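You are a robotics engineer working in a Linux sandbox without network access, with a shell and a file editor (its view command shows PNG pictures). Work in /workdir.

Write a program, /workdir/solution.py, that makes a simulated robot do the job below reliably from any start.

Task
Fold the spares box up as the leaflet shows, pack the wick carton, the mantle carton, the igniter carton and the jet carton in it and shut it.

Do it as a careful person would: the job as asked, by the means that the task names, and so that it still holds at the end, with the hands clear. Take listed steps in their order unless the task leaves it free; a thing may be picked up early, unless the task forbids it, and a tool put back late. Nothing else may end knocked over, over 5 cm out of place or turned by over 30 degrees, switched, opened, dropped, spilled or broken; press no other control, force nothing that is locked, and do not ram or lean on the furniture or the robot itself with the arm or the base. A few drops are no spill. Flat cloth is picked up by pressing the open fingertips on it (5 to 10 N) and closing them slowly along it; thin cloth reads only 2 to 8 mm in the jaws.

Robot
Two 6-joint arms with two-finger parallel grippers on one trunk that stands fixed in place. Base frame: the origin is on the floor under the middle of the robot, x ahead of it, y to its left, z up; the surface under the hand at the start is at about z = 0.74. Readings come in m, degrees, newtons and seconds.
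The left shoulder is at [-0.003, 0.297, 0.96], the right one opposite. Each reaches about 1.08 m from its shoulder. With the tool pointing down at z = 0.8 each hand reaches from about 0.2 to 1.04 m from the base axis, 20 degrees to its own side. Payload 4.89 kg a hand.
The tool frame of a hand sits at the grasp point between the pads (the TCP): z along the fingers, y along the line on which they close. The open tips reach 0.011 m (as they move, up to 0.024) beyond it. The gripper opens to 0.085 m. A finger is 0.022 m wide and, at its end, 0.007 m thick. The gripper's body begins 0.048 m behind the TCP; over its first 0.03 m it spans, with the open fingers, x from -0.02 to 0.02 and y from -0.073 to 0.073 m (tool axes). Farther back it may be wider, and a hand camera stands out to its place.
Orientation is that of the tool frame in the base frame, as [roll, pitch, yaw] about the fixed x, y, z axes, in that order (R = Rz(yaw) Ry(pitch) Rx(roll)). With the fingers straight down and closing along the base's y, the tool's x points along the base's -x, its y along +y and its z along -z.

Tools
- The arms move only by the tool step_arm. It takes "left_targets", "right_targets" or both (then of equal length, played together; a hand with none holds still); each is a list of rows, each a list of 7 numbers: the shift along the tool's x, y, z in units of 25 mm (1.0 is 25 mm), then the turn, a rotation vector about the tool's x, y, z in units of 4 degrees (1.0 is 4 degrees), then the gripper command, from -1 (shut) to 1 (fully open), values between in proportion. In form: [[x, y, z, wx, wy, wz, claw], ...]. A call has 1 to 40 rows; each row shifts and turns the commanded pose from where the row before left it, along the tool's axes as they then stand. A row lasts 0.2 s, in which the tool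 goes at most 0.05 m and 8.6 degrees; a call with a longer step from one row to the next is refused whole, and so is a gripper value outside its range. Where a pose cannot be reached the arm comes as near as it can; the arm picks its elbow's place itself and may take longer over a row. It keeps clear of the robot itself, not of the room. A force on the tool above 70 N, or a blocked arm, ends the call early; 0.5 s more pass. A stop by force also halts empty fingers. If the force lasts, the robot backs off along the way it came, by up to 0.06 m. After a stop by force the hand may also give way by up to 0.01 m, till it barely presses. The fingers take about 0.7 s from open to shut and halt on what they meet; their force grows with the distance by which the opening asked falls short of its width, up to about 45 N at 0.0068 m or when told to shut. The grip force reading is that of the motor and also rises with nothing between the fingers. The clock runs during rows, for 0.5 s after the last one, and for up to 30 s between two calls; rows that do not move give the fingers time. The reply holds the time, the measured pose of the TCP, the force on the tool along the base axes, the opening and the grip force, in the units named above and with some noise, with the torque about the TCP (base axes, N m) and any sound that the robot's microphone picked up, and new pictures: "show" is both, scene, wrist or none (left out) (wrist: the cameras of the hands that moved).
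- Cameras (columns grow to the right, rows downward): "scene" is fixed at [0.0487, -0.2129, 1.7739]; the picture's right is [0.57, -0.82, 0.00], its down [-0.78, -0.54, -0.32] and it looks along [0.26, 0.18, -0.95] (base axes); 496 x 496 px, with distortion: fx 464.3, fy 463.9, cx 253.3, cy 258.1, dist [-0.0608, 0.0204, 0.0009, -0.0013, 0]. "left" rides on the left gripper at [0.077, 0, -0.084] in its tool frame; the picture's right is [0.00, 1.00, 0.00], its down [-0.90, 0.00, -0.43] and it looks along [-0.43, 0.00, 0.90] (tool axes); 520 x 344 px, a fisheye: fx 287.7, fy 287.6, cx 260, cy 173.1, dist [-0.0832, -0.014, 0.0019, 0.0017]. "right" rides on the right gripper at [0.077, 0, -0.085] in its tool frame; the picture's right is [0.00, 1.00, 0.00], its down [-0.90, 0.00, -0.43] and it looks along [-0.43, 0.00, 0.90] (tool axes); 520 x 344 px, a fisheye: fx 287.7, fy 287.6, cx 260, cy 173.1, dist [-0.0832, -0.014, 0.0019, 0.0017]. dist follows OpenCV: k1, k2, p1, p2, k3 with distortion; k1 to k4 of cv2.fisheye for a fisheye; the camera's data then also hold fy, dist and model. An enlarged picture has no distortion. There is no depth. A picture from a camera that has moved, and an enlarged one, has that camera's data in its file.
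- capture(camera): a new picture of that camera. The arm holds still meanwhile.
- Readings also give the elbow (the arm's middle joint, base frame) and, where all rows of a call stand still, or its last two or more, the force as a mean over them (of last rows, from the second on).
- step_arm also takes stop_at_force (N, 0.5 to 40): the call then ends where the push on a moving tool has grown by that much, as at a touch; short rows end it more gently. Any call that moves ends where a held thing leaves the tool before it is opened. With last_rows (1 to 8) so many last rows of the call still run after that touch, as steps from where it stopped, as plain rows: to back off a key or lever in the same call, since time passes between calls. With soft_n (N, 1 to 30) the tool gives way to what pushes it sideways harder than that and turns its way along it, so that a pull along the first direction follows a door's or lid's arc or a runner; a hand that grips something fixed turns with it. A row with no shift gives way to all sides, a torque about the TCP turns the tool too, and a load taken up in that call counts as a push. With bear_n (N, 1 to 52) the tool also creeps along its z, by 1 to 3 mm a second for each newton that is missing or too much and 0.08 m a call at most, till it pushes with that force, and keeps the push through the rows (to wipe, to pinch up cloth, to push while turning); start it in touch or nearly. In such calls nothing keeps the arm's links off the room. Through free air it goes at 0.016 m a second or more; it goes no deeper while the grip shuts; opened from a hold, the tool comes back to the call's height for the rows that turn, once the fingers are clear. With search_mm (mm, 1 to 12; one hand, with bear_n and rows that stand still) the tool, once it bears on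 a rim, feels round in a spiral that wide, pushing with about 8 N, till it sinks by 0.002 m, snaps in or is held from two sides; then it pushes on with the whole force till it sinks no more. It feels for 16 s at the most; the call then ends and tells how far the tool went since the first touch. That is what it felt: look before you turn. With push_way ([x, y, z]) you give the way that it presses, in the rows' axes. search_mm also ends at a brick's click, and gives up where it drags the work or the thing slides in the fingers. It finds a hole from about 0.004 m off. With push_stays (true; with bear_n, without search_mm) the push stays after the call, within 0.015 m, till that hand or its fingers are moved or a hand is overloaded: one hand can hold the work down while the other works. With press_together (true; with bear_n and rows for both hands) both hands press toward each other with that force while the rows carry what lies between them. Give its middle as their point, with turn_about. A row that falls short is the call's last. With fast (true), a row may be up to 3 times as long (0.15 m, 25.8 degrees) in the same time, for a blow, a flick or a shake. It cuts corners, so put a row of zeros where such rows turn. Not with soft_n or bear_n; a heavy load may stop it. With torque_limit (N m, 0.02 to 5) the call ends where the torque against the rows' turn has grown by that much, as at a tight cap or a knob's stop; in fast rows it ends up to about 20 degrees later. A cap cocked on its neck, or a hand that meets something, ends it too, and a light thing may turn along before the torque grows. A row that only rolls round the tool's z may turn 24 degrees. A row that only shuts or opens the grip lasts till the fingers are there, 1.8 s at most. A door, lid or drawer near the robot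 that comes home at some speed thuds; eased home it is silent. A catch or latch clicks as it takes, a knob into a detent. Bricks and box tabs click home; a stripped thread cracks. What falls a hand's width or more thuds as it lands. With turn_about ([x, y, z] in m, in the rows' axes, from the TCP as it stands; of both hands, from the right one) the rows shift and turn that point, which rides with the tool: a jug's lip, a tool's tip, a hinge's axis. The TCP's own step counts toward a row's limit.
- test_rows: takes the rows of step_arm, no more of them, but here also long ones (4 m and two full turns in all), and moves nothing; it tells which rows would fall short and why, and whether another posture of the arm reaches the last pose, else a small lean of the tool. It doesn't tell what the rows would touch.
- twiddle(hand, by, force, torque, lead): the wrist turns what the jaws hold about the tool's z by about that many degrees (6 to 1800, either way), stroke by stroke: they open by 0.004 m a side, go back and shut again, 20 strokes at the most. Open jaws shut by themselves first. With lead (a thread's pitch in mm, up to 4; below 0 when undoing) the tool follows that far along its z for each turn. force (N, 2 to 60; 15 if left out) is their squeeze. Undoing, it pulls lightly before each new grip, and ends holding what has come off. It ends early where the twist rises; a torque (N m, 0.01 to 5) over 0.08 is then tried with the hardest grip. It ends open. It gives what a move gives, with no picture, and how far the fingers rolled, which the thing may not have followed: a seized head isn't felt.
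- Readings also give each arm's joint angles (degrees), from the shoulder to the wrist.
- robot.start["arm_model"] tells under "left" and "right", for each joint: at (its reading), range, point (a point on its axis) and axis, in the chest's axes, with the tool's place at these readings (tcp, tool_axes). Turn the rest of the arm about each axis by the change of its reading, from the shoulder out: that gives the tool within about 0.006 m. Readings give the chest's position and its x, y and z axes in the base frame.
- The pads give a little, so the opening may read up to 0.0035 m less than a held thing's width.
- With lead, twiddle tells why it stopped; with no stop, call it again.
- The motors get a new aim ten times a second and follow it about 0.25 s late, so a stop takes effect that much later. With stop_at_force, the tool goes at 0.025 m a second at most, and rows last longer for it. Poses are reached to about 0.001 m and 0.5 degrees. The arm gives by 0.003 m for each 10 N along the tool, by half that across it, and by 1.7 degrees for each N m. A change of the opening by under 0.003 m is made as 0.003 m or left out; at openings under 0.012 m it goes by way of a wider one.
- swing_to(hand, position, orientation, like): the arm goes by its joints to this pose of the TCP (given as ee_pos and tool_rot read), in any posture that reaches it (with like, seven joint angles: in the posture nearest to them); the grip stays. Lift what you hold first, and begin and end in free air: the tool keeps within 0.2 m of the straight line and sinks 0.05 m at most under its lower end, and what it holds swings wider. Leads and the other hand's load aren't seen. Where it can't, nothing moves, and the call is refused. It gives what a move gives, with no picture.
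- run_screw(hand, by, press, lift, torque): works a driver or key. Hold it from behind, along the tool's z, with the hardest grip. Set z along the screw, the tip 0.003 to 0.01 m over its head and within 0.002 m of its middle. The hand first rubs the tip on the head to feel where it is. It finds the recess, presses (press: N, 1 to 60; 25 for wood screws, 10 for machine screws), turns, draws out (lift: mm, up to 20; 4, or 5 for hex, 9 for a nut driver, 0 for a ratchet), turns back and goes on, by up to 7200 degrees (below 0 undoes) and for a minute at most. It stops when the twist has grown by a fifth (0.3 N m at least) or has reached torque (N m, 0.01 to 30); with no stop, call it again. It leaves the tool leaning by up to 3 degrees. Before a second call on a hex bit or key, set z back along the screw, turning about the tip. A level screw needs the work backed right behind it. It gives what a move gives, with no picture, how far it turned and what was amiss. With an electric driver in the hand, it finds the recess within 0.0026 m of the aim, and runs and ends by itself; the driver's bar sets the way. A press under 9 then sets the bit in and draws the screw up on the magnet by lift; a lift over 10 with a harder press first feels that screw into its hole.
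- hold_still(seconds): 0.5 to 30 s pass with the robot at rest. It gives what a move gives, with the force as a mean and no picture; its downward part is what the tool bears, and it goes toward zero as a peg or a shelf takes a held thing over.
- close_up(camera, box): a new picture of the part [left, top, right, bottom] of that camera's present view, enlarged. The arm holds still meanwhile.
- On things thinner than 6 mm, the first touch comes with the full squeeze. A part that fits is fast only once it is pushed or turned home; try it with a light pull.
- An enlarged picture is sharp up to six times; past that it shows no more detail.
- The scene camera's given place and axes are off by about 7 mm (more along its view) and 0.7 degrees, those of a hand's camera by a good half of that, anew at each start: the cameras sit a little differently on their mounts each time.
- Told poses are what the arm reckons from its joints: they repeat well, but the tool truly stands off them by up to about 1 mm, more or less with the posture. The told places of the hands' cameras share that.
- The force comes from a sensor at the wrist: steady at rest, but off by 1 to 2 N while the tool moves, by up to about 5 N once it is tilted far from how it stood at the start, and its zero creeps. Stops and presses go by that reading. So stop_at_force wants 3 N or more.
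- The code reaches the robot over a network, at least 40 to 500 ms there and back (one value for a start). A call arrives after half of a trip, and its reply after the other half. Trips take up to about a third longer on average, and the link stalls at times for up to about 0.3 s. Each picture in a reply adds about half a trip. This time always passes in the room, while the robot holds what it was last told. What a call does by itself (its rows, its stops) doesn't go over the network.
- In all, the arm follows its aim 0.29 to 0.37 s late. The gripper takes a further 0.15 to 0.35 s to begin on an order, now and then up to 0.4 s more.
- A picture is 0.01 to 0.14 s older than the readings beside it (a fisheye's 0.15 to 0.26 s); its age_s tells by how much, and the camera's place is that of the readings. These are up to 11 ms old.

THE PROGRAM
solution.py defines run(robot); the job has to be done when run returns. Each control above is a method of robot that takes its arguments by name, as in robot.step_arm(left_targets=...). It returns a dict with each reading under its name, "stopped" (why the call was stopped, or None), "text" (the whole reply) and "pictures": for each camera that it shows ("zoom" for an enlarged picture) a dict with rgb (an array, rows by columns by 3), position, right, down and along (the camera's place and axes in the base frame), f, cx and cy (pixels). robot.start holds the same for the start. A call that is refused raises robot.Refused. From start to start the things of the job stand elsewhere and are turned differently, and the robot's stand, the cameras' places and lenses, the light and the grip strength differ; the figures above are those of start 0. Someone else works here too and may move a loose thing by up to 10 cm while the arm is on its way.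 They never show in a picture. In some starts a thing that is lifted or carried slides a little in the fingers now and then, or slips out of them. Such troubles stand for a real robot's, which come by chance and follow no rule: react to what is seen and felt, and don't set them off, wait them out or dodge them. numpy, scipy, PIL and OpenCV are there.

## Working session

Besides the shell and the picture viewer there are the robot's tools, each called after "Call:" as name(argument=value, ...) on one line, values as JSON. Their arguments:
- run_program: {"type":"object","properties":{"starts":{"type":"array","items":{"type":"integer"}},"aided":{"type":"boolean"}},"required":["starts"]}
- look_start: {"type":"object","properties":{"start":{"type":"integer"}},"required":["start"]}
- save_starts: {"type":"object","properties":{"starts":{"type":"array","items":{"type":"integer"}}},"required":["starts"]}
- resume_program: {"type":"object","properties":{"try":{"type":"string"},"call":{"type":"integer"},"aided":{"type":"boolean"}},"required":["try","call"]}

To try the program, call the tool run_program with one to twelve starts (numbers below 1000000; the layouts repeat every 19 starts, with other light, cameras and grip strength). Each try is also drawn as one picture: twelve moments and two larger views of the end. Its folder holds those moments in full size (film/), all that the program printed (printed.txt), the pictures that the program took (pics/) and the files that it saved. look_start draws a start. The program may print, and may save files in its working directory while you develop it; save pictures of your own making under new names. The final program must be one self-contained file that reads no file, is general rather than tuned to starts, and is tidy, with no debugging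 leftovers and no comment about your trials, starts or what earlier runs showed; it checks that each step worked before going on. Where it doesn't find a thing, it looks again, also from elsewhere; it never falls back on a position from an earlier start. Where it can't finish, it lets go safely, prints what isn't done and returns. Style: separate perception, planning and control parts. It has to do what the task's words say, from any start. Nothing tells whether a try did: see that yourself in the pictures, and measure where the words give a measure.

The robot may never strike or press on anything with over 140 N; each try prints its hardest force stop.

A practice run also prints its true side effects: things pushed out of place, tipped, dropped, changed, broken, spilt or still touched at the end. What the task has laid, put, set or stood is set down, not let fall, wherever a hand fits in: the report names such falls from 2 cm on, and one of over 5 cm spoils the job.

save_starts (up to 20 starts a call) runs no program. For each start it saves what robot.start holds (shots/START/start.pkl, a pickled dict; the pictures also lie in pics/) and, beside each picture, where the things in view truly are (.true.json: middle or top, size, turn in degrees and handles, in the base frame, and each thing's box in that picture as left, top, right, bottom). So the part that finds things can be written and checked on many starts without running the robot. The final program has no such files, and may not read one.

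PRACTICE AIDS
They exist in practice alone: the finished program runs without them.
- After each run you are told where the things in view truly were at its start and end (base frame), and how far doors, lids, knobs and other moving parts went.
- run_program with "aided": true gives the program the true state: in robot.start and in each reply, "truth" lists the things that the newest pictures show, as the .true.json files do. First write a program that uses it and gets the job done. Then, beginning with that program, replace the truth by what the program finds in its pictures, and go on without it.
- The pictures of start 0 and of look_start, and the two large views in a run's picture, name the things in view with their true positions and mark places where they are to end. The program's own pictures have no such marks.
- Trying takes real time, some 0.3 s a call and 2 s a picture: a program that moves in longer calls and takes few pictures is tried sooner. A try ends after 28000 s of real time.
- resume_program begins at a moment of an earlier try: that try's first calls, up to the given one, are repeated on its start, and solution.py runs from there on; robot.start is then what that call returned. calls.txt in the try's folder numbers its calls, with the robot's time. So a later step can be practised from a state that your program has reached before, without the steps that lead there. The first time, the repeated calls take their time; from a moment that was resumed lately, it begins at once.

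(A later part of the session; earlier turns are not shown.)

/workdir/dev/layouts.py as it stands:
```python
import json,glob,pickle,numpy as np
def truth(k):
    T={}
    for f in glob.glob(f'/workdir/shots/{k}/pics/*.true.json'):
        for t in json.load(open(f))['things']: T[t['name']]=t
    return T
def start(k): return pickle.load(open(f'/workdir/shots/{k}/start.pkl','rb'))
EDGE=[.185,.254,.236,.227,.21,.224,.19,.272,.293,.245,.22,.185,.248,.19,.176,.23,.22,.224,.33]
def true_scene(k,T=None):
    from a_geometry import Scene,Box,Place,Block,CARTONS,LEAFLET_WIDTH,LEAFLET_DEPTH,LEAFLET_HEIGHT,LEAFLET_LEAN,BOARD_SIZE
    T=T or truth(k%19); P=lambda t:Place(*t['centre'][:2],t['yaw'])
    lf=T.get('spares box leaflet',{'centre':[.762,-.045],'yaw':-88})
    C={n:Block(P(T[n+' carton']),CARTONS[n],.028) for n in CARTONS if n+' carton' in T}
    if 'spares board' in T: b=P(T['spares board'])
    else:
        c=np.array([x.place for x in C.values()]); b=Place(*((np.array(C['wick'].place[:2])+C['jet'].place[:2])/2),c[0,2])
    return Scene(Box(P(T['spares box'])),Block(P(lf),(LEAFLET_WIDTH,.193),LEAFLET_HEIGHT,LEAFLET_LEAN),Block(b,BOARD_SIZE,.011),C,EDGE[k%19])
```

```bash
cd /workdir; cat src/c_planning.py
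```

```text
from a_geometry import *  # DEV


# ======================================================================================
# Planning, 1: the hands' paths for each step, in the box's frame
# ======================================================================================

PEAKS = {**dict.fromkeys(SIDES, 168), **dict.fromkeys(WINGS, 100), "flap": 178}


class Lever:
    """An open hand that levers a flat panel up by its free edge and bends it over.

    The sides of the fingertips push on the edge and carry it up by friction. The first finger lifts it a
    little; the second then takes over with its tip lower down, so that the edge lies on its flat side.
    """
    LEAD = 0.004

    def __init__(self, name, along, azimuth, gap, first_lift, push, length=None):
        panel = PANELS[name]
        self.out = heading(panel.way)
        self.hinge = panel.hinge * vec(1, 1, 0) + along * np.abs(heading(panel.way + 90))
        self.length = length or panel.length
        self.R, self.gap, self.first_lift, self.push = aim(azimuth), gap, first_lift, push
        self.face = -np.sign(self.R[:, 0] @ self.out) * PAD_HALF_WIDTH

    def toe(self, finger, radius, height, lead, tilt):
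        """Finger -1 (first) or 1 at `radius` from the crease; finger 1 is `lead` ahead and `tilt` lower."""
        half, across = self.gap / 2 + PAD_HALF_DEPTH, self.R[:, 1]
        R = (turn(np.cross(Z, across), np.degrees(tilt / 2 / half))
             @ turn(np.cross(self.out, across), np.degrees(lead / 2 / half)) @ self.R)
        point = self.hinge + radius * self.out + finger * half * across + height * Z
        return tip_at(point, R, self.gap, self.face, finger * half)

    def beside(self, radius, height):
        return self.toe(-1, radius, height, -self.LEAD, 0)

    def lift(self, radius, floor, until=48):
        """From pushing the edge with the tips at `radius` and `floor` to where friction is no longer needed."""
        tilt, short = self.first_lift + .001, self.length - radius

        def reach(height):
            return np.sqrt(self.length ** 2 - height ** 2) - short

        poses = [self.toe(-1, reach(h), h + floor, -self.LEAD, h) for h in np.linspace(0, tilt, 7)[1:]]
        poses += [self.toe(-1, reach(tilt), tilt + floor, lead, tilt) for lead in (-self.LEAD / 2, 0)]
        poses += [self.toe(1, reach(tilt) - .001, floor, lead, tilt) for lead in (self.LEAD / 2, self.LEAD, self.LEAD)]
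        for arc in np.arange(self.first_lift + .0015, self.length * np.radians(until), .0015) / self.length:
            poses.append(self.toe(1, self.length * np.cos(arc) - short - .001,
                                  self.length * np.sin(arc) - self.first_lift + floor, self.LEAD, tilt))
        return poses

    def bend(self, angle, radius=None, height=0.):
        """Both fingertips on the panel's outer face, the panel at `angle`, its crease at `height`."""
        radius = radius or self.length - .01
        point = (self.hinge + (radius * cos(angle) + CARD / 2 * sin(angle)) * self.out
                 + (height + CARD / 2 + radius * sin(angle) - CARD / 2 * cos(angle)) * Z)
        return tip_at(point, self.R, self.gap, self.face)

    def above(self):
        return self.beside(self.length + .008, .08)

    def key_poses(self, peak):
        start = self.length + .008
        return [self.above(), self.beside(start, 0), self.toe(1, .8 * self.length, .01, self.LEAD, self.first_lift),
                self.bend(peak), self.bend(60).shifted(.06 * Z)]


class Sweep:
    """Shut fingers that sweep an ear round the end of its raised side."""
    START, PEAK = -75, 142

    def __init__(self, name, azimuth):
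        self.sx, self.sy = np.sign(PANELS[name].hinge[:2])
        self.R = aim(azimuth)

    def at(self, angle, height=.015):
        along = vec(-self.sx * sin(angle), self.sy * cos(angle), 0)
        normal = vec(self.sx * cos(angle), self.sy * sin(angle), 0)
        x, y, _ = np.abs(normal @ self.R)
        bulk = max(PAD_HALF_WIDTH * x + PAD_HALF_DEPTH * y, .0075 * x + .013 * y)
        pivot = vec(self.sx * .094, self.sy * .0932, height)
        return tip_at(pivot + .032 * along + (CARD / 2 + bulk) * normal, self.R)

    def above(self):
        return self.at(self.START, .08)

    def key_poses(self):
        return [self.above()] + [self.at(angle) for angle in (self.START, 0, 70, self.PEAK)] + [self.at(70, .08)]


class RollOver(Lever):
    """A lever that goes on to roll the front wall over its ears and to pinch the inner wall home."""
    OUTER_FACE = PANELS["front wall"].hinge[1] - CARD / 2

    def __init__(self, azimuth):
        super().__init__("front wall", 0, 270, .03, .014, 9, length=.0868)
        self.across = aim(azimuth)

    def upright(self):
        return [tip_at(self.hinge + (CARD / 2 + self.length * cos(a)) * self.out + (self.length * sin(a) - .014) * Z,
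                       self.R, self.gap, self.face) for a in (62, 72, 82, 90)]

    def top_over(self):
        return [self.bend(90 + angle, .031, .0406) for angle in (10, 20, 30, 40, 50, 60, 74, 88)]

    def straddle(self, height, gap, middle):
        """The fingers on both sides of the front wall, their middle that far inside its outer face."""
        return tip_at(vec(0, self.OUTER_FACE + middle, height), self.across, gap)

    def again(self):
        """From beside the wall to pressing its inner part down, for a wall that is creased but has sprung back."""
        return [tip_at(vec(0, y, z), self.R, self.gap, self.face)
                for y, z in ((-.195, .08), (-.195, .008), (-.125, .018), (-.0985, .033), (-.0985, .052))] + self.top_over()[4:]

    def inner_down(self):
        return ([self.straddle(height, .044, .0072) for height in (.043, .036)]
                + [self.straddle(height, .033, .0127) for height in (.034, .028, .02, .011)])

    def on_top(self, height):
        return self.straddle(height, 0, .0062)

    def key_poses(self):
        start = self.length + .008
        return [self.above(), self.beside(start, 0), self.upright()[-1], self.top_over()[-1],
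                self.inner_down()[0], self.inner_down()[-1], self.on_top(.09)]


def pressing(x, y, R):
    """Shut fingers that lean out of the way and press the card down at (x, y) with their lowest edge."""
    low = -np.sign(np.round(R[2], 2))
    return tip_at(vec(x, y, CARD), R, 0, low[0] * PAD_HALF_WIDTH, low[1] * PAD_HALF_DEPTH)


def about_back_hinge(angle, y, z):
    return BACK_HINGE + turn(X, angle) @ vec(0, y, z)


class Rock:
    """With the lid held flat, the tray is swung up about the back wall's crease, and later let down again."""
    PEAK = 91
    lid_press = pressing(0, .27, aim(270, 90, 45))
    lid_holds = (pressing(-.03, .17, aim(180, 300, 30)), pressing(-.008, .169, aim(270, 270, 15)),
                 pressing(-.055, .175, aim(135, 210, 20)))

    @staticmethod
    def swing(angle, squeeze=.003):
        return tip_at(about_back_hinge(-angle, -.1947 + squeeze, .012), aim(270), .04, -PAD_HALF_WIDTH)

    @staticmethod
    def on_lid(angle, clear=0.):
        return tip_at(about_back_hinge(angle, .17, CARD / 2 + clear), aim(270, 90, 30), x=-PAD_HALF_WIDTH)

    @staticmethod
    def on_bottom(angle):
        return tip_at(about_back_hinge(-angle, -.12, CARD / 2), aim(270), x=PAD_HALF_WIDTH)


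class Shut:
    """The left hand carries the lid over by its far corner; then both hands squeeze the wings in.

    Angles are those of the lid against the table: 0 open flat, 180 shut.
    """
    GAP, LEAN = .072, 30
    RIDGE, ENTERED = 127, 147
    WIDE, TIGHT = .112, .083
    corner = aim(90, 0, LEAN)
    front_pinch = aim(180, 180, 15)

    @staticmethod
    def lid_point(angle, radius, depth):
        return about_back_hinge(min(angle, 90), .0406, 0) + turn(X, angle) @ vec(0, radius, depth)

    @classmethod
    def pinch(cls, x=-.03, y=-.093, z=.027, gap=.03):
        return tip_at(vec(x, y, z), cls.front_pinch, gap)

    @classmethod
    def behind(cls, angle, radius):
        """The left hand's inner fingertip on the lid's outer face."""
        point = cls.lid_point(angle, radius, -CARD / 2) + (cls.WIDE - cls.GAP * cos(cls.LEAN)) * X
        return tip_at(point, cls.corner, cls.GAP, -PAD_HALF_WIDTH, -cls.GAP / 2)

    @classmethod
    def far_wing(cls, angle, x):
        return tip_at(cls.lid_point(angle, .158, .025) + x * X + cls.creep(angle), cls.corner, cls.GAP, 0, cls.GAP / 2)

    @classmethod
    def near_wing(cls, angle, x):
        return tip_at(cls.lid_point(angle, .15, .027) - x * X + cls.creep(angle), aim(180, 180, 6), 0, -PAD_HALF_WIDTH)

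    @classmethod
    def creep(cls, angle):
        return -.003 * (angle - cls.RIDGE) / (cls.ENTERED - cls.RIDGE) * Y

    @classmethod
    def carry(cls, start):
        return ([cls.behind(angle, .1842).shifted(-.015 * Z) for angle in np.linspace(start, 90, 16)]
                + [cls.behind(angle, .169) for angle in np.linspace(90, 124, 10)])

    @classmethod
    def let_go(cls):
        return [cls.pinch(-.036, -.093, .05, .02), cls.pinch(-.06, -.16, .07, .02), cls.pinch(-.14, -.16, .2, .02)]


def side_pinch(side, azimuth, height, gap):
    return tip_at(vec(PANELS[side].hinge[0], 0, height), aim(azimuth), gap)


# ======================================================================================
# Planning, 2: the ways to do each step, and where the box has to lie for them
# ======================================================================================

class Way(NamedTuple):
    """One way to do a step: who works along which path, where the other hand presses, and poses to check."""
    hand: str
    path: object
    hold: Pose
    moments: list       # dicts of hand: stacked poses; a hand that is left out is parked


def held_way(hand, path, poses, hold):
    return Way(hand, path, hold, [{hand: stack(poses), OTHER[hand]: stack([hold])},
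                                  {OTHER[hand]: stack([hold, hold.shifted(.08 * Z)])}])


def bottom_holds(hand, distance, lean):
    s = 1 if hand == "left" else -1
    return [pressing(0, s * distance, aim(way + 180, way, lean)) for way in 180 - 90 * s + vec(0, -35, 35)]


def side_ways(name):
    for hand, along, distance in (("right", .01, .05), ("left", .01, .03)):
        for azimuth in (180, 0):
            lever = Lever(name, along, azimuth, .04, .006, 12.5)
            for hold in bottom_holds(OTHER[hand], distance, 45):
                yield held_way(hand, lever, lever.key_poses(160), hold)


def ear_ways(name):
    hand, distance, lean = ("right", .05, 45) if name in FRONT_EARS else ("left", .01, 35)
    for azimuth in (180, 90, 270):
        sweep = Sweep(name, azimuth)
        for hold in bottom_holds(OTHER[hand], distance, lean):
            yield held_way(hand, sweep, sweep.key_poses(), hold)


def front_ways():
    for hold in bottom_holds("left", .05, 45):
        roll = RollOver(180)
        yield held_way("right", roll, roll.key_poses(), hold)


def rocked_ways():
    """The tray is swung up, the wings and the flap are creased and the tray is let down, all at one place."""
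    swing = [Rock.swing(angle) for angle in (0, 45, Rock.PEAK)] + [Rock.swing(0, -.01).shifted(.08 * Z)]
    for hold, *azimuths in itertools.product(Rock.lid_holds, (180, 0), (180, 0)):
        levers = {name: Lever(name, .012, azimuth, .03, .005, 14) for name, azimuth in zip(WINGS, azimuths)}
        levers["flap"] = Lever("flap", 0, 90, .03, .005, 14)
        left = [Rock.on_lid(0, .08), Rock.on_lid(0), Rock.on_lid(0), Rock.on_lid(0), Rock.on_lid(35), Rock.on_lid(55)]
        right = [hold, hold, Rock.on_bottom(85), Rock.on_bottom(35), Rock.on_bottom(0), Rock.on_bottom(0)]
        moments = [{"left": stack(lever.key_poses(PEAKS[name])), "right": stack([hold])} for name, lever in levers.items()]
        moments += [{"left": stack([Rock.lid_press]), "right": stack(swing + [hold, hold.shifted(.15 * Z)])},
                    {"left": stack(left), "right": stack(right)}]
        yield Way("left", levers, hold, moments)


def shut_ways():
    carry, ridge = Shut.carry(25), Shut.far_wing(Shut.RIDGE, Shut.WIDE)
    pairs = [(pose, Shut.pinch()) for pose in (carry[0].shifted(vec(0, .03, .1)), carry[0], carry[8], carry[16], ridge)]
    pairs += [(ridge, pose) for pose in Shut.let_go() + [Shut.near_wing(Shut.RIDGE, .14).shifted(.04 * Z)]]
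    pairs += [(Shut.far_wing(angle, Shut.TIGHT), Shut.near_wing(angle, Shut.TIGHT)) for angle in (Shut.RIDGE, Shut.ENTERED)]
    pairs += [(Shut.far_wing(Shut.ENTERED, Shut.WIDE), Shut.near_wing(Shut.ENTERED, .15).shifted(.05 * Z))]
    left, right = zip(*pairs)
    yield Way("left", Shut, None, [{"left": stack(left), "right": stack(right)},
                                   {"left": stack([Shut.behind(angle, .168) for angle in (160, 183)])}])


def slide_ways(sides):
    for hand, side, azimuth in itertools.product(("right", "left"), sides, (90, 270)):
        poses = [side_pinch(side, azimuth, height, .03) for height in (.01, .1)]
        yield Way(hand, (side, azimuth), None, [{hand: stack(poses)}])


WAYS = {**{name: list(side_ways(name)) for name in SIDES},
        **{name: list(ear_ways(name)) for name in FRONT_EARS + BACK_EARS},
        "front wall": list(front_ways()), "back wall": list(rocked_ways()), "lid": list(shut_ways())}

PARKED = {"left": Pose(vec(.52, .5, 1.06), aim(180), 0.), "right": Pose(vec(.48, -.42, 1.06), aim(180), 0.)}


def own_room(arm, blocks):
    """How far an arm is from its joints' limits, from itself, from the robot's stand and from the blocks."""
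    front = np.concatenate([arm.hand, arm.wrist], -2)
    stand = np.hypot(np.maximum(front[..., 0] - .15, 0), np.maximum(front[..., 2] - .7975, 0)) - front[..., 3]
    return np.minimum.reduce([arm.joint_room, stand.min(-1) - .015, gap_between(arm.wrist, arm.root) - .038,
                              gap_between(arm.hand, arm.root) - .027] + [block.gap_to(front) - .006 for block in blocks])


def room_between(a, b):
    return np.minimum.reduce([gap_between(a.links, b.spheres) - .025, gap_between(a.hand, b.links) - .025,
                              gap_between(a.hand, b.hand) * 2])


def placed(places, poses):
    """Poses given in the box's frame, for each of many places of the box."""
    R, p = Rotation.from_euler("z", places[:, 2:], degrees=True).as_matrix(), at_places(places, poses.p)
    return Pose(p, R[:, None] @ poses.R, np.broadcast_to(poses.gap, p.shape[:2]))


def way_room(way, places, blocks):
    """The least room that a way leaves, for each place (rows of x, y, yaw)."""
    room = np.full(len(places), np.inf)
    for moment in way.moments:
        open_ = np.flatnonzero(room > 0)
        if not len(open_):
            break
        arms = {hand: Arm(hand, placed(places[open_], poses)) for hand, poses in moment.items()}
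        rooms = [own_room(arm, blocks).min(1) for arm in arms.values()]
        both = [arms.get(hand) or Arm(hand, PARKED[hand]) for hand in HANDS]
        room[open_] = np.minimum.reduce([room[open_], room_between(*both).min(1), *rooms])
    return room


ENOUGH_ROOM, AMPLE_ROOM = .008, .025


def step_room(step, places, blocks):
    """The room that the best way to do a step leaves, for each place."""
    best = np.full(len(places), -np.inf)
    for way in WAYS[step]:
        tight = np.flatnonzero(best < AMPLE_ROOM)
        if len(tight):
            best[tight] = np.maximum(best[tight], way_room(way, places[tight], blocks))
    return best


def best_way(ways, places, blocks, holds=()):
    """The first way with ample room at all the places, else the roomiest; a hold in use is kept if it will do."""
    rooms = np.array([way_room(way, np.array(places), blocks).min() for way in ways])
    keeps = np.array([way.hold is not None and any(same_pose(way.hold, hold) for hold in holds) for way in ways])
    choice = np.argmax(np.minimum(rooms, AMPLE_ROOM) + keeps * (rooms > ENOUGH_ROOM))
    return ways[choice], rooms[choice]


def spheres_at(places, spheres):
    centres = at_places(places, spheres[:, :3])
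    return np.concatenate([centres, np.broadcast_to(spheres[:, 3:], centres.shape[:2] + (1,))], -1)


def slide_room(scene, places, handles):
    """The room for sliding the box straight to each place by one of its raised sides, and for it to lie there."""
    here, blocks, card = np.array([scene.box.place]), scene.blocks(), scene.box.spheres()

    def clearance(at):
        return np.min([block.gap_to(spheres_at(at, card)) for block in blocks], 0)

    corners = spheres_at(places, np.array([(x, y, 0, 0) for x in (-.09, .09) for y in (-.095, .32)]))
    room = np.minimum(clearance(places) - .006, corners[..., 0].min(1) - scene.table_edge + .01)
    least = min(clearance(here)[0] - .001, .006)
    for share in (.1, .25, .5, .75):
        open_ = np.flatnonzero(room > 0)
        room[open_[clearance(here + share * (places[open_] - here)) < least]] = -1
    ways = [way for way in slide_ways(handles) if way_room(way, here, blocks)[0] > 0]
    best, open_ = np.full(len(places), -1.), np.flatnonzero(room > 0)
    for way in ways:
        open_ = open_[best[open_] < AMPLE_ROOM]
        best[open_] = np.maximum(best[open_], way_room(way, places[open_], blocks))
    return np.minimum(room, best)


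def choose_place(scene, steps, handles):
    """A place near by to which the box can be slid and at which the steps have room; and that room."""
    here, blocks, random = np.array(scene.box.place), scene.blocks(), np.random.default_rng(0)
    places = grid(np.arange(.29, .63, .03), np.arange(0, .43, .035), np.arange(-60, 31, 10))
    kept, kept_room = np.empty((0, 3)), np.empty(0)
    for spread in (1, .5, .25, 0):
        room = slide_room(scene, places, handles)
        places, room = places[room > 0], room[room > 0]
        for step in steps:
            open_ = np.flatnonzero(room > -.02)
            room[open_] = np.minimum(room[open_], step_room(step, places[open_], blocks))
        kept, kept_room = np.r_[kept, places], np.r_[kept_room, room]
        if not len(kept):
            raise Trouble("the box cannot be slid anywhere")
        way_off = np.linalg.norm((kept - here) * vec(1, 1, .003), axis=1)
        order = np.argsort(.03 * way_off - np.minimum(kept_room, AMPLE_ROOM))[:6]
        kept, kept_room = kept[order], kept_room[order]
        places = np.repeat(kept, 20, 0) + random.normal(size=(20 * len(kept), 3)) * vec(.02, .02, 7) * spread
    return Place(*kept[0]), kept_room[0]


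SPOTS = {"wick": (.005, .014), "mantle": (.04, -.042), "igniter": (0, .063), "jet": (-.04, -.042)}
RELEASE_MARGIN = .007


class Transfer(NamedTuple):
    """How a carton gets into the tray. The poses have the fingers open."""
    hand: str
    pick: Pose
    put: Pose
    span: float         # the carton's size between the fingers
    spot: Block


def carton_grasp(carton, azimuth, margin):
    """Open fingers round a carton, their tips just above what it stands on."""
    span, floor = carton.size[azimuth % 180 == 0], carton.height - CARTON_HEIGHT
    return carton.place.pose(tip_at((floor + .0025) * Z, aim(azimuth), span).opened(span + margin))


def plan_transfer(scene, name):
    """The first way with enough room to take a carton to its spot in the tray, or to a free spot near that."""
    carton, others = scene.cartons[name], [block for other, block in scene.cartons.items() if other != name]
    shifts = sorted(grid(np.arange(-10, 11), np.arange(-10, 11)) * .01, key=np.linalg.norm)
    spots = [Block(scene.box.place.place(Place(*SPOTS[name] + shift, 0)), carton.size, CARD + CARTON_HEIGHT) for shift in shifts]
    rim = rectangle(carton.size, 0, .01)
    spots = [spot for spot in spots if scene.stowed(spot)
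             and all(other.gap_to(np.c_[spot.place.point(rim), np.full(len(rim), .006)]) > 0 for other in others)]
    if not spots:
        raise Trouble("no spot is free in the tray")

    def first_with_room(hand, poses):
        arm, parked = Arm(hand, stack(poses)), Arm(OTHER[hand], PARKED[OTHER[hand]])
        fingers = [block.gap_to(arm.hand) + .012 for block in others + scene.walls()]
        rooms = np.minimum(np.min([own_room(arm, [scene.leaflet]), room_between(arm, parked), *fingers], 0), ENOUGH_ROOM)
        return rooms.argmax(), rooms.max()

    options = []
    for hand, quarter in itertools.product(("right", "left"), (0, 90)):
        span = carton.size[quarter == 0]
        if span + .02 < FULL_GAP:
            azimuths = sorted((quarter, quarter + 180), key=lambda azimuth: abs(wrap(azimuth + carton.place.yaw - 180)))
            picks = [carton_grasp(carton, azimuth, margin) for margin in (.02, .012, .007) for azimuth in azimuths]
            puts = [carton_grasp(spot, quarter + half, RELEASE_MARGIN) for spot in spots for half in (180, 0)]
            (i, pick_room), (j, put_room) = first_with_room(hand, picks), first_with_room(hand, puts)
            options.append((min(pick_room, put_room), Transfer(hand, picks[i], puts[j], span, spots[j // 2])))
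    return max(options, key=lambda option: option[0])[1]


# ======================================================================================
# Planning, 3: moves through free air
# ======================================================================================

def to_coordinates(hand, pose):
    """A pose as place, lean and azimuth, the azimuth counted the way the last joint can turn."""
    axis = np.cross(-Z, pose.R[:, 2])
    lean = axis / max(np.linalg.norm(axis), 1e-9) * np.arccos(np.clip(-pose.R[2, 2], -1, 1))
    upright = Rotation.from_rotvec(-lean).as_matrix() @ pose.R
    arm = Arm(hand, pose)
    rough = arm.plane + 180 + arm.roll
    return vec(*pose.p, *np.degrees(lean[:2]), rough + wrap(np.degrees(np.arctan2(upright[1, 0], upright[0, 0])) - rough))


def from_coordinates(rows, gap):
    lean = Rotation.from_rotvec(np.radians(np.c_[rows[:, 3:5], np.zeros(len(rows))]))
    R = (lean * Rotation.from_euler("z", rows[:, 5:], degrees=True)).as_matrix() @ np.diag([1., -1., -1.])
    return Pose(rows[:, :3], R, np.full(len(rows), gap))


def between(a, b):
    """Rows of coordinates in small steps from a to b."""
    count = int(np.max(np.abs(b - a) / vec(.025, .025, .025, 5, 5, 7))) + 1
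    return a + (b - a) * np.arange(1, count + 1)[:, None] / count


def path_through(route, gap):
    poses = from_coordinates(np.concatenate([between(a, b) for a, b in zip(route, route[1:])]), gap)
    return [Pose(*parts) for parts in zip(*poses)]


def air_room(scene, hand, poses, other):
    """The room around a hand that moves freely, with the other hand at the pose `other`."""
    arm = Arm(hand, poses)
    front = np.concatenate([arm.hand, arm.wrist], -2)
    rooms = [own_room(arm, scene.blocks()), room_between(arm, Arm(OTHER[hand], other)),
             (front[..., 2] - front[..., 3]).min(-1) - TABLE - (.03 if scene.leaflet else LEAFLET_HEIGHT)]
    if scene.box:
        rooms.append(gap_between(front, spheres_at(np.array([scene.box.place]), scene.box.spheres())[0]) - .025)
    return np.minimum.reduce(rooms)


def shortest_route(nodes, passable):
    """The shortest chain of nodes from the first to the second over passable legs, or None."""
    costs = np.linalg.norm((nodes[:, None] - nodes) * vec(1, 1, 1, .002, .002, .001), axis=-1) + .05
    queue, reached = [(0., 0., (0,))], set()
    while queue:
        _, cost, chain = heapq.heappop(queue)
        last = chain[-1]
        if last in reached or (last and not passable(nodes[chain[-2]], nodes[last])):
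            continue
        if last == 1:
            return nodes[list(chain)]
        reached.add(last)
        for node in set(range(len(nodes))) - reached:
            heapq.heappush(queue, (cost + costs[last, node] + costs[node, 1], cost + costs[last, node], chain + (node,)))
    return None


def free_path(scene, hand, start, goal, other):
    """Poses that take a hand from start to goal clear of everything: straight, or else through a random roadmap."""
    ends, random = np.array([to_coordinates(hand, pose) for pose in (start, goal)]), np.random.default_rng(0)

    def room(rows):
        return air_room(scene, hand, from_coordinates(rows, max(start.gap, goal.gap)), other)

    def passable(a, b):
        """Near an end that is tight itself, less room will do."""
        rows = between(a, b)
        needed = (end_rooms - .002 + widening * np.linalg.norm(rows[:, None, :3] - ends[:, :3], axis=-1)).min(1)
        return np.all(room(rows) > np.minimum(needed, ENOUGH_ROOM))

    end_rooms, widening = room(ends), .08
    if passable(*ends):
        return path_through(ends, goal.gap)
    nodes = ends[0] + (ends[1] - ends[0]) * random.choice([0, .5, 1], (400, 1))
    nodes[:, :3] += random.normal(size=(400, 3)) * random.choice([.04, .1, .2], (400, 1))
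    nodes[::2, 3:5] = 0
    nodes[::4, 5] = 180
    nodes = np.r_[ends, ends + vec(0, 0, .06, 0, 0, 0), nodes[(room(nodes) > ENOUGH_ROOM) & (nodes[:, 2] < 1.25)][:80]]
    for widening in (.08, 0):
        route = shortest_route(nodes, passable)
        if route is not None:
            return path_through(route, goal.gap)
    raise Trouble(f"no free way for the {hand} hand")


CAMERA_MOUNT = vec(.077, 0, -.084)
CAMERA_AXES = np.array([[0, 1, 0], [-.903, 0, -.43], [-.43, 0, .903]])
SIGHT_LINE = vec(-sin(15), 0, cos(15))


def viewpoint(target, azimuth, distance, tilt=15, gap=FULL_GAP):
    """A pose from which the hand's camera sees `target` clear of the fingers, looking down at `tilt`."""
    R = aim(azimuth, azimuth, tilt - 15)
    return Pose(target - R @ (distance * SIGHT_LINE + CAMERA_MOUNT), R, gap)


def hidden_by(spheres, eye, points):
    """Which of the points lie behind one of the spheres, seen from `eye`."""
    rays = points - eye
    lengths = np.linalg.norm(rays, axis=-1, keepdims=True)
    centres = spheres[:, :3] - eye
    along = np.clip(rays / lengths @ centres.T, 0, lengths)
    squares = np.sum(centres ** 2, -1) - 2 * along * (rays / lengths @ centres.T) + along ** 2
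    return (squares < spheres[:, 3] ** 2).any(-1)


def viewpoints(scene, hand, other, points, yaw, distance, tilts):
    """Free poses, well apart, from which a hand's camera sees the points; those that see the most come first."""
    middle, blockers = (points.min(0) + points.max(0)) / 2, Arm(OTHER[hand], other).spheres
    poses = [viewpoint(middle + shift * distance * heading(yaw + 90), yaw + azimuth, distance + more, tilt)
             for more in (0, .07) for tilt in tilts for azimuth in (180, 215, 145, 270, 90) for shift in (0, -.25, .25)]
    eyes, scores = [pose.p + pose.R @ CAMERA_MOUNT for pose in poses], -np.linspace(0, .15, len(poses))
    for i, (pose, eye) in enumerate(zip(poses, eyes)):
        x, y, z = CAMERA_AXES @ ((points - eye) @ pose.R).T
        scores[i] += np.mean((np.abs(x) < z) & (y > -.6 * z) & (y < .22 * z) & ~hidden_by(blockers, eye, points))
    free, chosen = air_room(scene, hand, stack(poses), other) > ENOUGH_ROOM, []
    for i in np.argsort(-scores):
        if free[i] and all(np.linalg.norm(eyes[i] - eyes[j]) > .35 * distance for j in chosen):
            chosen.append(i)
    return [poses[i] for i in chosen]
```

```bash
cd /workdir; cat src/d_control.py; cat dev/harness.py
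```

```text
from c_planning import *  # DEV


# ======================================================================================
# Control: rows for the arms, and moves that go by the felt force
# ======================================================================================

class Hands:
    """Drives both hands through poses in the base frame and keeps track of what they were told."""
    ROWS_A_CALL = 40
    TURN_A_ROW = 7.5

    def __init__(self, robot):
        self.robot = robot
        self.reply = robot.hold_still(seconds=.5)
        self.aims = {hand: self.pose(hand) for hand in HANDS}
        self.holds = {}     # for a hand that presses the card down: the aim that gives its force
        self.sounds = ""

    def pose(self, hand):
        R = Rotation.from_euler("xyz", self.reply[hand + "_tool_rot"], degrees=True).as_matrix()
        return Pose(np.array(self.reply[hand + "_ee_pos"]), R, min(self.reply[hand + "_finger_gap"], FULL_GAP))

    def force(self, hand):
        return np.array(self.reply[hand + "_contact_force"])

    def settle(self, hand):
        """Takes the measured pose for the told one. In free air this cancels the arm's small standing error."""
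        self.aims[hand] = self.pose(hand).opened(self.aims[hand].gap)

    def wait(self, seconds):
        self.reply = self.robot.hold_still(seconds=seconds)

    def picture(self, camera):
        return self.robot.capture(camera=camera)["pictures"][camera]

    def rows(self, paths, step):
        """Rows through the paths' poses, and for each row the number of the pose that it heads for."""
        rows, heads_for, now = {hand: [] for hand in paths}, [], dict(self.aims)
        for i, goals in enumerate(zip(*paths.values())):
            legs = {hand: (goal.p - now[hand].p, Rotation.from_matrix(now[hand].R.T @ goal.R).as_rotvec())
                    for hand, goal in zip(paths, goals)}
            count = max(max(int(np.linalg.norm(shift) / step - 1e-6), int(np.degrees(np.linalg.norm(spin)) / self.TURN_A_ROW))
                        for shift, spin in legs.values()) + 1
            for (hand, (shift, spin)), goal in zip(legs.items(), goals):
                for j in range(count):
                    R = now[hand].R @ Rotation.from_rotvec(spin * j / count).as_matrix()
                    row = [*(shift @ R / count / .025), *(np.degrees(spin) / count / 4), 2 * goal.gap / FULL_GAP - 1]
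                    rows[hand].append([float(value) for value in row])
                now[hand] = goal
            heads_for += [i] * count
        return rows, heads_for

    def move(self, step=.03, rest=2, guard=None, carrying=False, **paths):
        """Goes through the poses given for each hand. With `guard` it stops at that force and returns True."""
        for _ in range(8):
            rows, heads_for = self.rows({hand: path + path[-1:] * rest for hand, path in paths.items()}, step)
            for first in range(0, len(heads_for), self.ROWS_A_CALL):
                part = {hand + "_targets": rows[hand][first:first + self.ROWS_A_CALL] for hand in rows}
                try:
                    self.reply = self.robot.step_arm(**part, **({"stop_at_force": guard} if guard else {}))
                except self.robot.Refused as refusal:
                    self.after_stop(paths, moving=paths)
                    raise Trouble(f"a move was refused: {refusal}")
                self.sounds += "".join(re.findall(r"heard:.*", self.reply["text"]))
                stop, short = self.reply["stopped"], "out of reach" in self.reply["text"]
                if stop or short:
                    break
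            self.aims.update({hand: path[-1] for hand, path in paths.items()})
            if not stop and not short:
                return False
            self.after_stop(HANDS if stop else paths, moving=paths)
            if short:
                raise Trouble("an arm fell short of its pose")
            lost = "held thing left" in stop
            if guard and not lost:
                return True
            if carrying or not lost:
                raise Trouble(stop)
            # Card that slides off an open finger is taken for a lost hold: go on from there.
            row = re.search(r"row (\d+)", stop)
            done = heads_for[min(first + int(row.group(1)), len(heads_for)) - 1] if row else 0
            paths = {hand: path[min(done, len(path) - 1):] for hand, path in paths.items()}
        raise Trouble("the move was stopped again and again")

    def after_stop(self, halted, moving):
        """A stop resets the arms' aims to where they stand, so a hand that held the card must press anew."""
        for hand in halted:
            self.settle(hand)
        for hand in set(halted) & set(self.holds) - set(moving):
            self.move(step=.004, **{hand: [self.holds[hand]]})

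    def grip(self, hand, gap):
        """Sets the opening and returns what it then measures."""
        self.move(rest=4, **{hand: [self.aims[hand].opened(gap)]})
        return self.reply[hand + "_finger_gap"]

    def approach(self, hand, *poses):
        """Goes carefully to a pose close to something, where no touch is expected."""
        if self.move(guard=7, **{hand: list(poses)}):
            raise Trouble(f"the {hand} hand met something on its way")
        self.settle(hand)

    def press(self, hand, pose, force):
        """Presses down with that force at the pose, without pushing sideways, and keeps on pressing."""
        self.move(**{hand: [pose.shifted(.05 * Z)]}, rest=0)
        self.approach(hand, pose.shifted(.006 * Z))
        zero, depth = self.force(hand), .003
        for _ in range(5):
            self.move(step=.003, rest=3, **{hand: [pose.shifted(-depth * Z)]})
            felt = self.force(hand) - zero
            if felt[2] > force - 3:
                self.holds[hand] = self.aims[hand].shifted(felt * vec(1, 1, 0) / 4500)
                self.move(**{hand: [self.holds[hand]]})
                return
            depth += min((force - felt[2]) / max(felt[2] / depth, 2000), .008)
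        raise Trouble(f"the {hand} hand found nothing to press on")

    def lift_off(self, hand, height):
        """Takes the load off a hand and raises it straight up by that much."""
        self.holds.pop(hand, None)
        here = self.pose(hand).opened(self.aims[hand].gap)
        self.move(**{hand: [here.shifted(.001 * Z), here.shifted(.006 * Z), here.shifted(height * Z)]})
        self.settle(hand)

    def carry(self, hand, goal, height):
        """Carries a thing with the TCP at that height and sets it down. Returns whether it got down to the goal."""
        start, goal = self.aims[hand], goal.opened(self.aims[hand].gap)
        high = [pose.shifted((height - pose.p[2]) * Z) for pose in (start, goal)]
        across = path_through([to_coordinates(hand, pose) for pose in high], goal.gap)
        self.move(carrying=True, **{hand: high[:1] * 2 + across})
        self.move(step=.01, guard=6, carrying=True, **{hand: [goal]})
        return self.pose(hand).p[2] < goal.p[2] + .008

    def release(self, hand):
        """Opens a hand that grips something; a carton is first lowered till it stands."""
        here = self.pose(hand)
        if here.gap > self.aims[hand].gap + .0012:
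            if here.gap > .022:
                self.move(guard=6, **{hand: [self.aims[hand].shifted((TABLE + .024 - here.p[2]) * Z)]})
            self.grip(hand, here.gap + .01)

    def lever_up(self, hand, lever, place, until=48):
        """Levers a flat panel up. Returns the box's place, corrected by where the edge was felt."""
        out, radius = place.axes @ lever.out, lever.length + .006

        def go(*poses, step=.004):
            self.move(step=step, **{hand: [place.pose(pose) for pose in poses]})
            return self.force(hand) - zero

        self.move(**{hand: [place.pose(lever.beside(radius, .03))]}, rest=0)
        self.approach(hand, place.pose(lever.beside(radius, .003)))
        zero = self.force(hand)
        felt = go(lever.beside(radius, -.0015))[2]
        floor = -.0015 + (felt - 1.5) / 2000 if felt > 1 else 0.
        radius = lever.length - .003
        for _ in range(8):
            felt = go(lever.beside(radius, floor)) @ (out - .4 * Z)
            if felt > lever.push - 1.5:
                break
            radius -= np.clip((lever.push - felt) / 2400, .0005, .003)
        else:
            raise Trouble("the panel's edge was not felt")
        offset = (self.pose(hand).p - place.pose(lever.beside(lever.length, floor)).p) @ out
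        if go(*lever.lift(radius, floor, until), step=.03) @ out < 1.5:
            raise Trouble("the panel's edge slipped off the finger")
        return place.shifted(offset * lever.out)
"""Development wrapper: logs every call, saves pictures with the truth, checkpoints the job's state."""
import sys,os,pickle,time,traceback,glob,builtins
sys.path[:0]=['/workdir/src','/workdir/dev']
import e_job,d_control,c_planning,b_perception
from e_job import *
import layouts
LOG=open('log.txt','a')
def log(*a): LOG.write(' '.join(str(x) for x in a)+'\n'); LOG.flush()
fm=lambda v,k=1:'('+','.join(f'{x*k:.1f}' for x in v)+')'
NAMES={'lid flap':'flap','left lid wing':'left wing','right lid wing':'right wing'}
SH={'right side':'RS','left side':'LS','right front ear':'RF','left front ear':'LF','right back ear':'RB','left back ear':'LB','front wall':'FW','wall top':'WT','inner wall':'IW','back wall':'BW','lid':'LID','flap':'FL','left wing':'LW','right wing':'RW'}
class Spy:
    def __init__(s,robot): s.r=robot; s.n=0; s.T={}; s.fresh={}; s.start=robot.start; s.Refused=robot.Refused; s.job=None; s.clock=0; s.take(robot.start); s.watch=()
    def take(s,r):
        if r.get('truth'): s.fresh={t['name']:t for t in r['truth']}; s.T.update(s.fresh)
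        s.clock=r.get('clock',s.clock)
    def __getattr__(s,name):
        def call(**kw):
            watch=name=='step_arm' and any(f.name in s.watch for f in traceback.extract_stack()[-4:])
            r=getattr(s.r,name)(**kw,**({'show':'both'} if watch else {})); s.n+=1; s.take(r)
            if name=='step_arm':
                fr=[f for f in traceback.extract_stack()[:-1] if 'src/' in f.filename and f.name not in('move','go','go_both','reach','<lambda>','attempt')]
                o=f"#{s.n} "+'.'.join(f.name for f in fr[-2:])+f':{fr[-1].lineno}' if fr else f'#{s.n}'
                for h in HANDS:
                    F=np.array(r[h+'_contact_force'])
                    if h+'_targets' in kw:
                        p=np.array(r[h+'_ee_pos']); p=s.job.box.place.local(p) if s.job and s.job.box else p
                        o+=f" {h[0].upper()}[{len(kw[h+'_targets'])}] p={fm(p,1000)} F={fm(F)} g={r[h+'_finger_gap']*1000:.1f}/{r[h+'_grip_force']:.0f}"
                    elif np.linalg.norm(F)>6: o+=f" |{h[0]}F={fm(F)}"
                ex=[l[:150] for l in r['text'].split('\n') if l.startswith('heard') or 'out of reach' in l]
                log(o,(r['stopped'] or '')[:70],*ex)
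                if watch: b=true_box(s,s.job.box); log('       seen',show(b))
            return r
        return call
def true_angles(T): return {NAMES.get(n[11:],n[11:]):t['now'] for n,t in T.items() if 'now' in t}
def true_box(spy,box):
    box=box.bent(true_angles(spy.fresh)); Fr=box.frames(); A=[];Q=[]
    for n,t in spy.fresh.items():
        k=NAMES.get(n[11:],n[11:])
        if 'pivot' in t and (k in('back wall','lid','flap')+WINGS if box.rocked else True):
            R,tt=Fr[k]; A.append((R@PANELS[k].hinge+tt)[:2]); Q.append(t['pivot'][:2])
    if len(A)<3: return box
    A=np.array(A);Q=np.array(Q); a=A-A.mean(0);q=Q-Q.mean(0)
    yaw=np.degrees(np.arctan2((a[:,0]*q[:,1]-a[:,1]*q[:,0]).sum(),(a*q).sum()))
    return replace(box,place=Place(*(Q.mean(0)-turn(Z,yaw)[:2,:2]@A.mean(0)),yaw))
def show(b): return f"({b.place.x:.4f},{b.place.y:.4f},{b.place.yaw:.1f}) "+' '.join(f"{v}={b.angles[k]:.0f}" for k,v in SH.items() if abs(b.angles[k])>=.5)
def record(spy,hand,picture,poses):
    os.makedirs('views',exist_ok=True); j=spy.job; b=j.box
    d=dict(hand=hand,picture={**picture,'rgb':cv2.imencode('.png',picture['rgb'])[1]},poses={h:tuple(p) for h,p in poses.items()},truth=spy.fresh,step=spy.step,mount=j.mounts[hand].copy(),unsure=list(j.unsure),
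           guess=b and (tuple(b.place),b.angles,b.rocked,b.locked),caller=[f.name for f in traceback.extract_stack() if 'src/' in f.filename])
    pickle.dump(d,open(f'views/{spy.n:04d}.pkl','wb'))
def perr(b,t,per=360): d=t.local(b.origin); return '(%.1f,%.1f,%.1f)'%(d[0]*1000,d[1]*1000,wrap(b.yaw-t.yaw,per))
def timed(mod,name):
    f=getattr(mod,name)
    def g(*a,**k):
        t=time.time(); r=f(*a,**k); dt=time.time()-t
        if name=='choose_place': log('   PLACE',a[1][0],fm(r[0][:2],1000),round(r[0][2],1),'room',round(r[1]*1000),f'{dt:.0f}s')
        elif name=='best_way': log('   WAY',[w is r[0] for w in a[0]].index(True),'room',round(r[1]*1000))
        elif name=='plan_transfer': log('   TRANSFER',r.hand,'span',r.span,'open',round(r.pick.gap,3),'spot',fm(a[0].box.place.local(r.spot.place.origin)[:2],1000))
        elif name=='fit_box': log('     fit',len(a[0]),'clear' if r[1] else 'UNCLEAR','pinned' if pinned_down(a[0],r[0]) else 'LOOSE')
        elif dt>1: log('   slow',name,round(dt,1))
        return r
    setattr(mod,name,g)
DRY=False
def instrument(spy,job):
    for n in('choose_place','best_way','free_path','plan_transfer')+(() if DRY else ('fit_box',)):
        if getattr(e_job,n).__name__==n: timed(e_job,n)
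    if DRY: return
    def view(hand,picture,poses,mount): record(spy,hand,picture,poses); return b_perception.View(hand,picture,poses,mount)
    e_job.View=view
    look,locate,survey=job.look,job.locate,job.survey
    def report(before):
        b=job.box; o='     SEEN '+show(b)+(' gap=%.1f'%(b.lid_gap()*1000) if b.angles['lid']>20 else '')
        if before: o+=' moved '+perr(b.place,before.place)
        if spy.fresh: t=true_box(spy,b); o+=' ERR '+perr(b.place,t.place)+' '+' '.join(f'{v}:{t.angles[k]:.0f}' for k,v in SH.items() if abs(t.angles[k]-b.angles[k])>3)
        log(o)
    def look2(hand): before=job.box; look(hand); report(before)
    def locate2(name):
        before=job.scene.cartons.get(name); locate(name); c=job.scene.cartons[name]; t=spy.fresh.get(name+' carton')
        log('     CARTON',name,fm(job.box.place.local(c.place.origin)[:2],1000),'top',c.height,'score %.2f white %.2f'%b_perception.DEBUG[-1][1:],'moved',before and perr(c.place,before.place,180),'ERR',t and perr(c.place,Place(*t['centre'][:2],t['yaw']),180))
    def survey2():
        survey(); report(None); sc=job.scene; log('     mounts',*[fm(m[:3],1000)+fm(m[3:]) for m in job.mounts.values()],'edge',round(sc.table_edge,3),'cartons',list(sc.cartons))
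        for n,b,per in(('spares box leaflet',sc.leaflet,360),('spares board',sc.board,180)):
            if n in spy.T: log('     ',n,perr(b.place,Place(*spy.T[n]['centre'][:2],spy.T[n]['yaw']),per))
    job.look,job.locate,job.survey=look2,locate2,survey2
def main(robot,resume=None,stop_before=None,patch=None,watch=()):
    spy=Spy(robot); spy.watch=watch; job=Job(spy); spy.job=job; t0=time.time(); skip=None
    if resume:
        st=pickle.load(open(glob.glob('/workdir/runs/'+resume[0]+'/state_%d.pkl'%resume[1])[0],'rb')); skip=st['step']; spy.n+=resume[1]; spy.T.update(st['T'])
        job.__dict__.update(st['job']); job.hands.aims=st['aims']; job.hands.holds=st['holds']
    instrument(spy,job)
    def say(*a): log('!!!',*a,'@',[f'{f.name}:{f.lineno}' for f in traceback.extract_tb(sys.exc_info()[2]) if 'src/' in f.filename][1:]); builtins.print(*[str(x)[:110] for x in a])
    e_job.print=say
    if patch: patch(job,spy)
    try:
        for name,step in job.steps():
            if skip and name!=skip: continue
            skip=None; spy.step=name
            if stop_before and stop_before in name: return
            log(f'=== {name} (call {spy.n}, clock {spy.clock:.0f}, real {time.time()-t0:.0f})')
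            pickle.dump(dict(step=name,T=spy.T,aims=job.hands.aims,holds=job.hands.holds,job={k:job.__dict__[k] for k in('scene','mounts','spots','unsure')}),open(f'state_{spy.n}.pkl','wb'))
            if not job.attempt(name,step): print('FAILED',name); break
        job.withdraw()
    except Exception as e:
        log(traceback.format_exc()); print('CRASH',spy.step,repr(e))
    log(f'=== end (call {spy.n}, clock {spy.clock:.0f}, real {time.time()-t0:.0f})')
```

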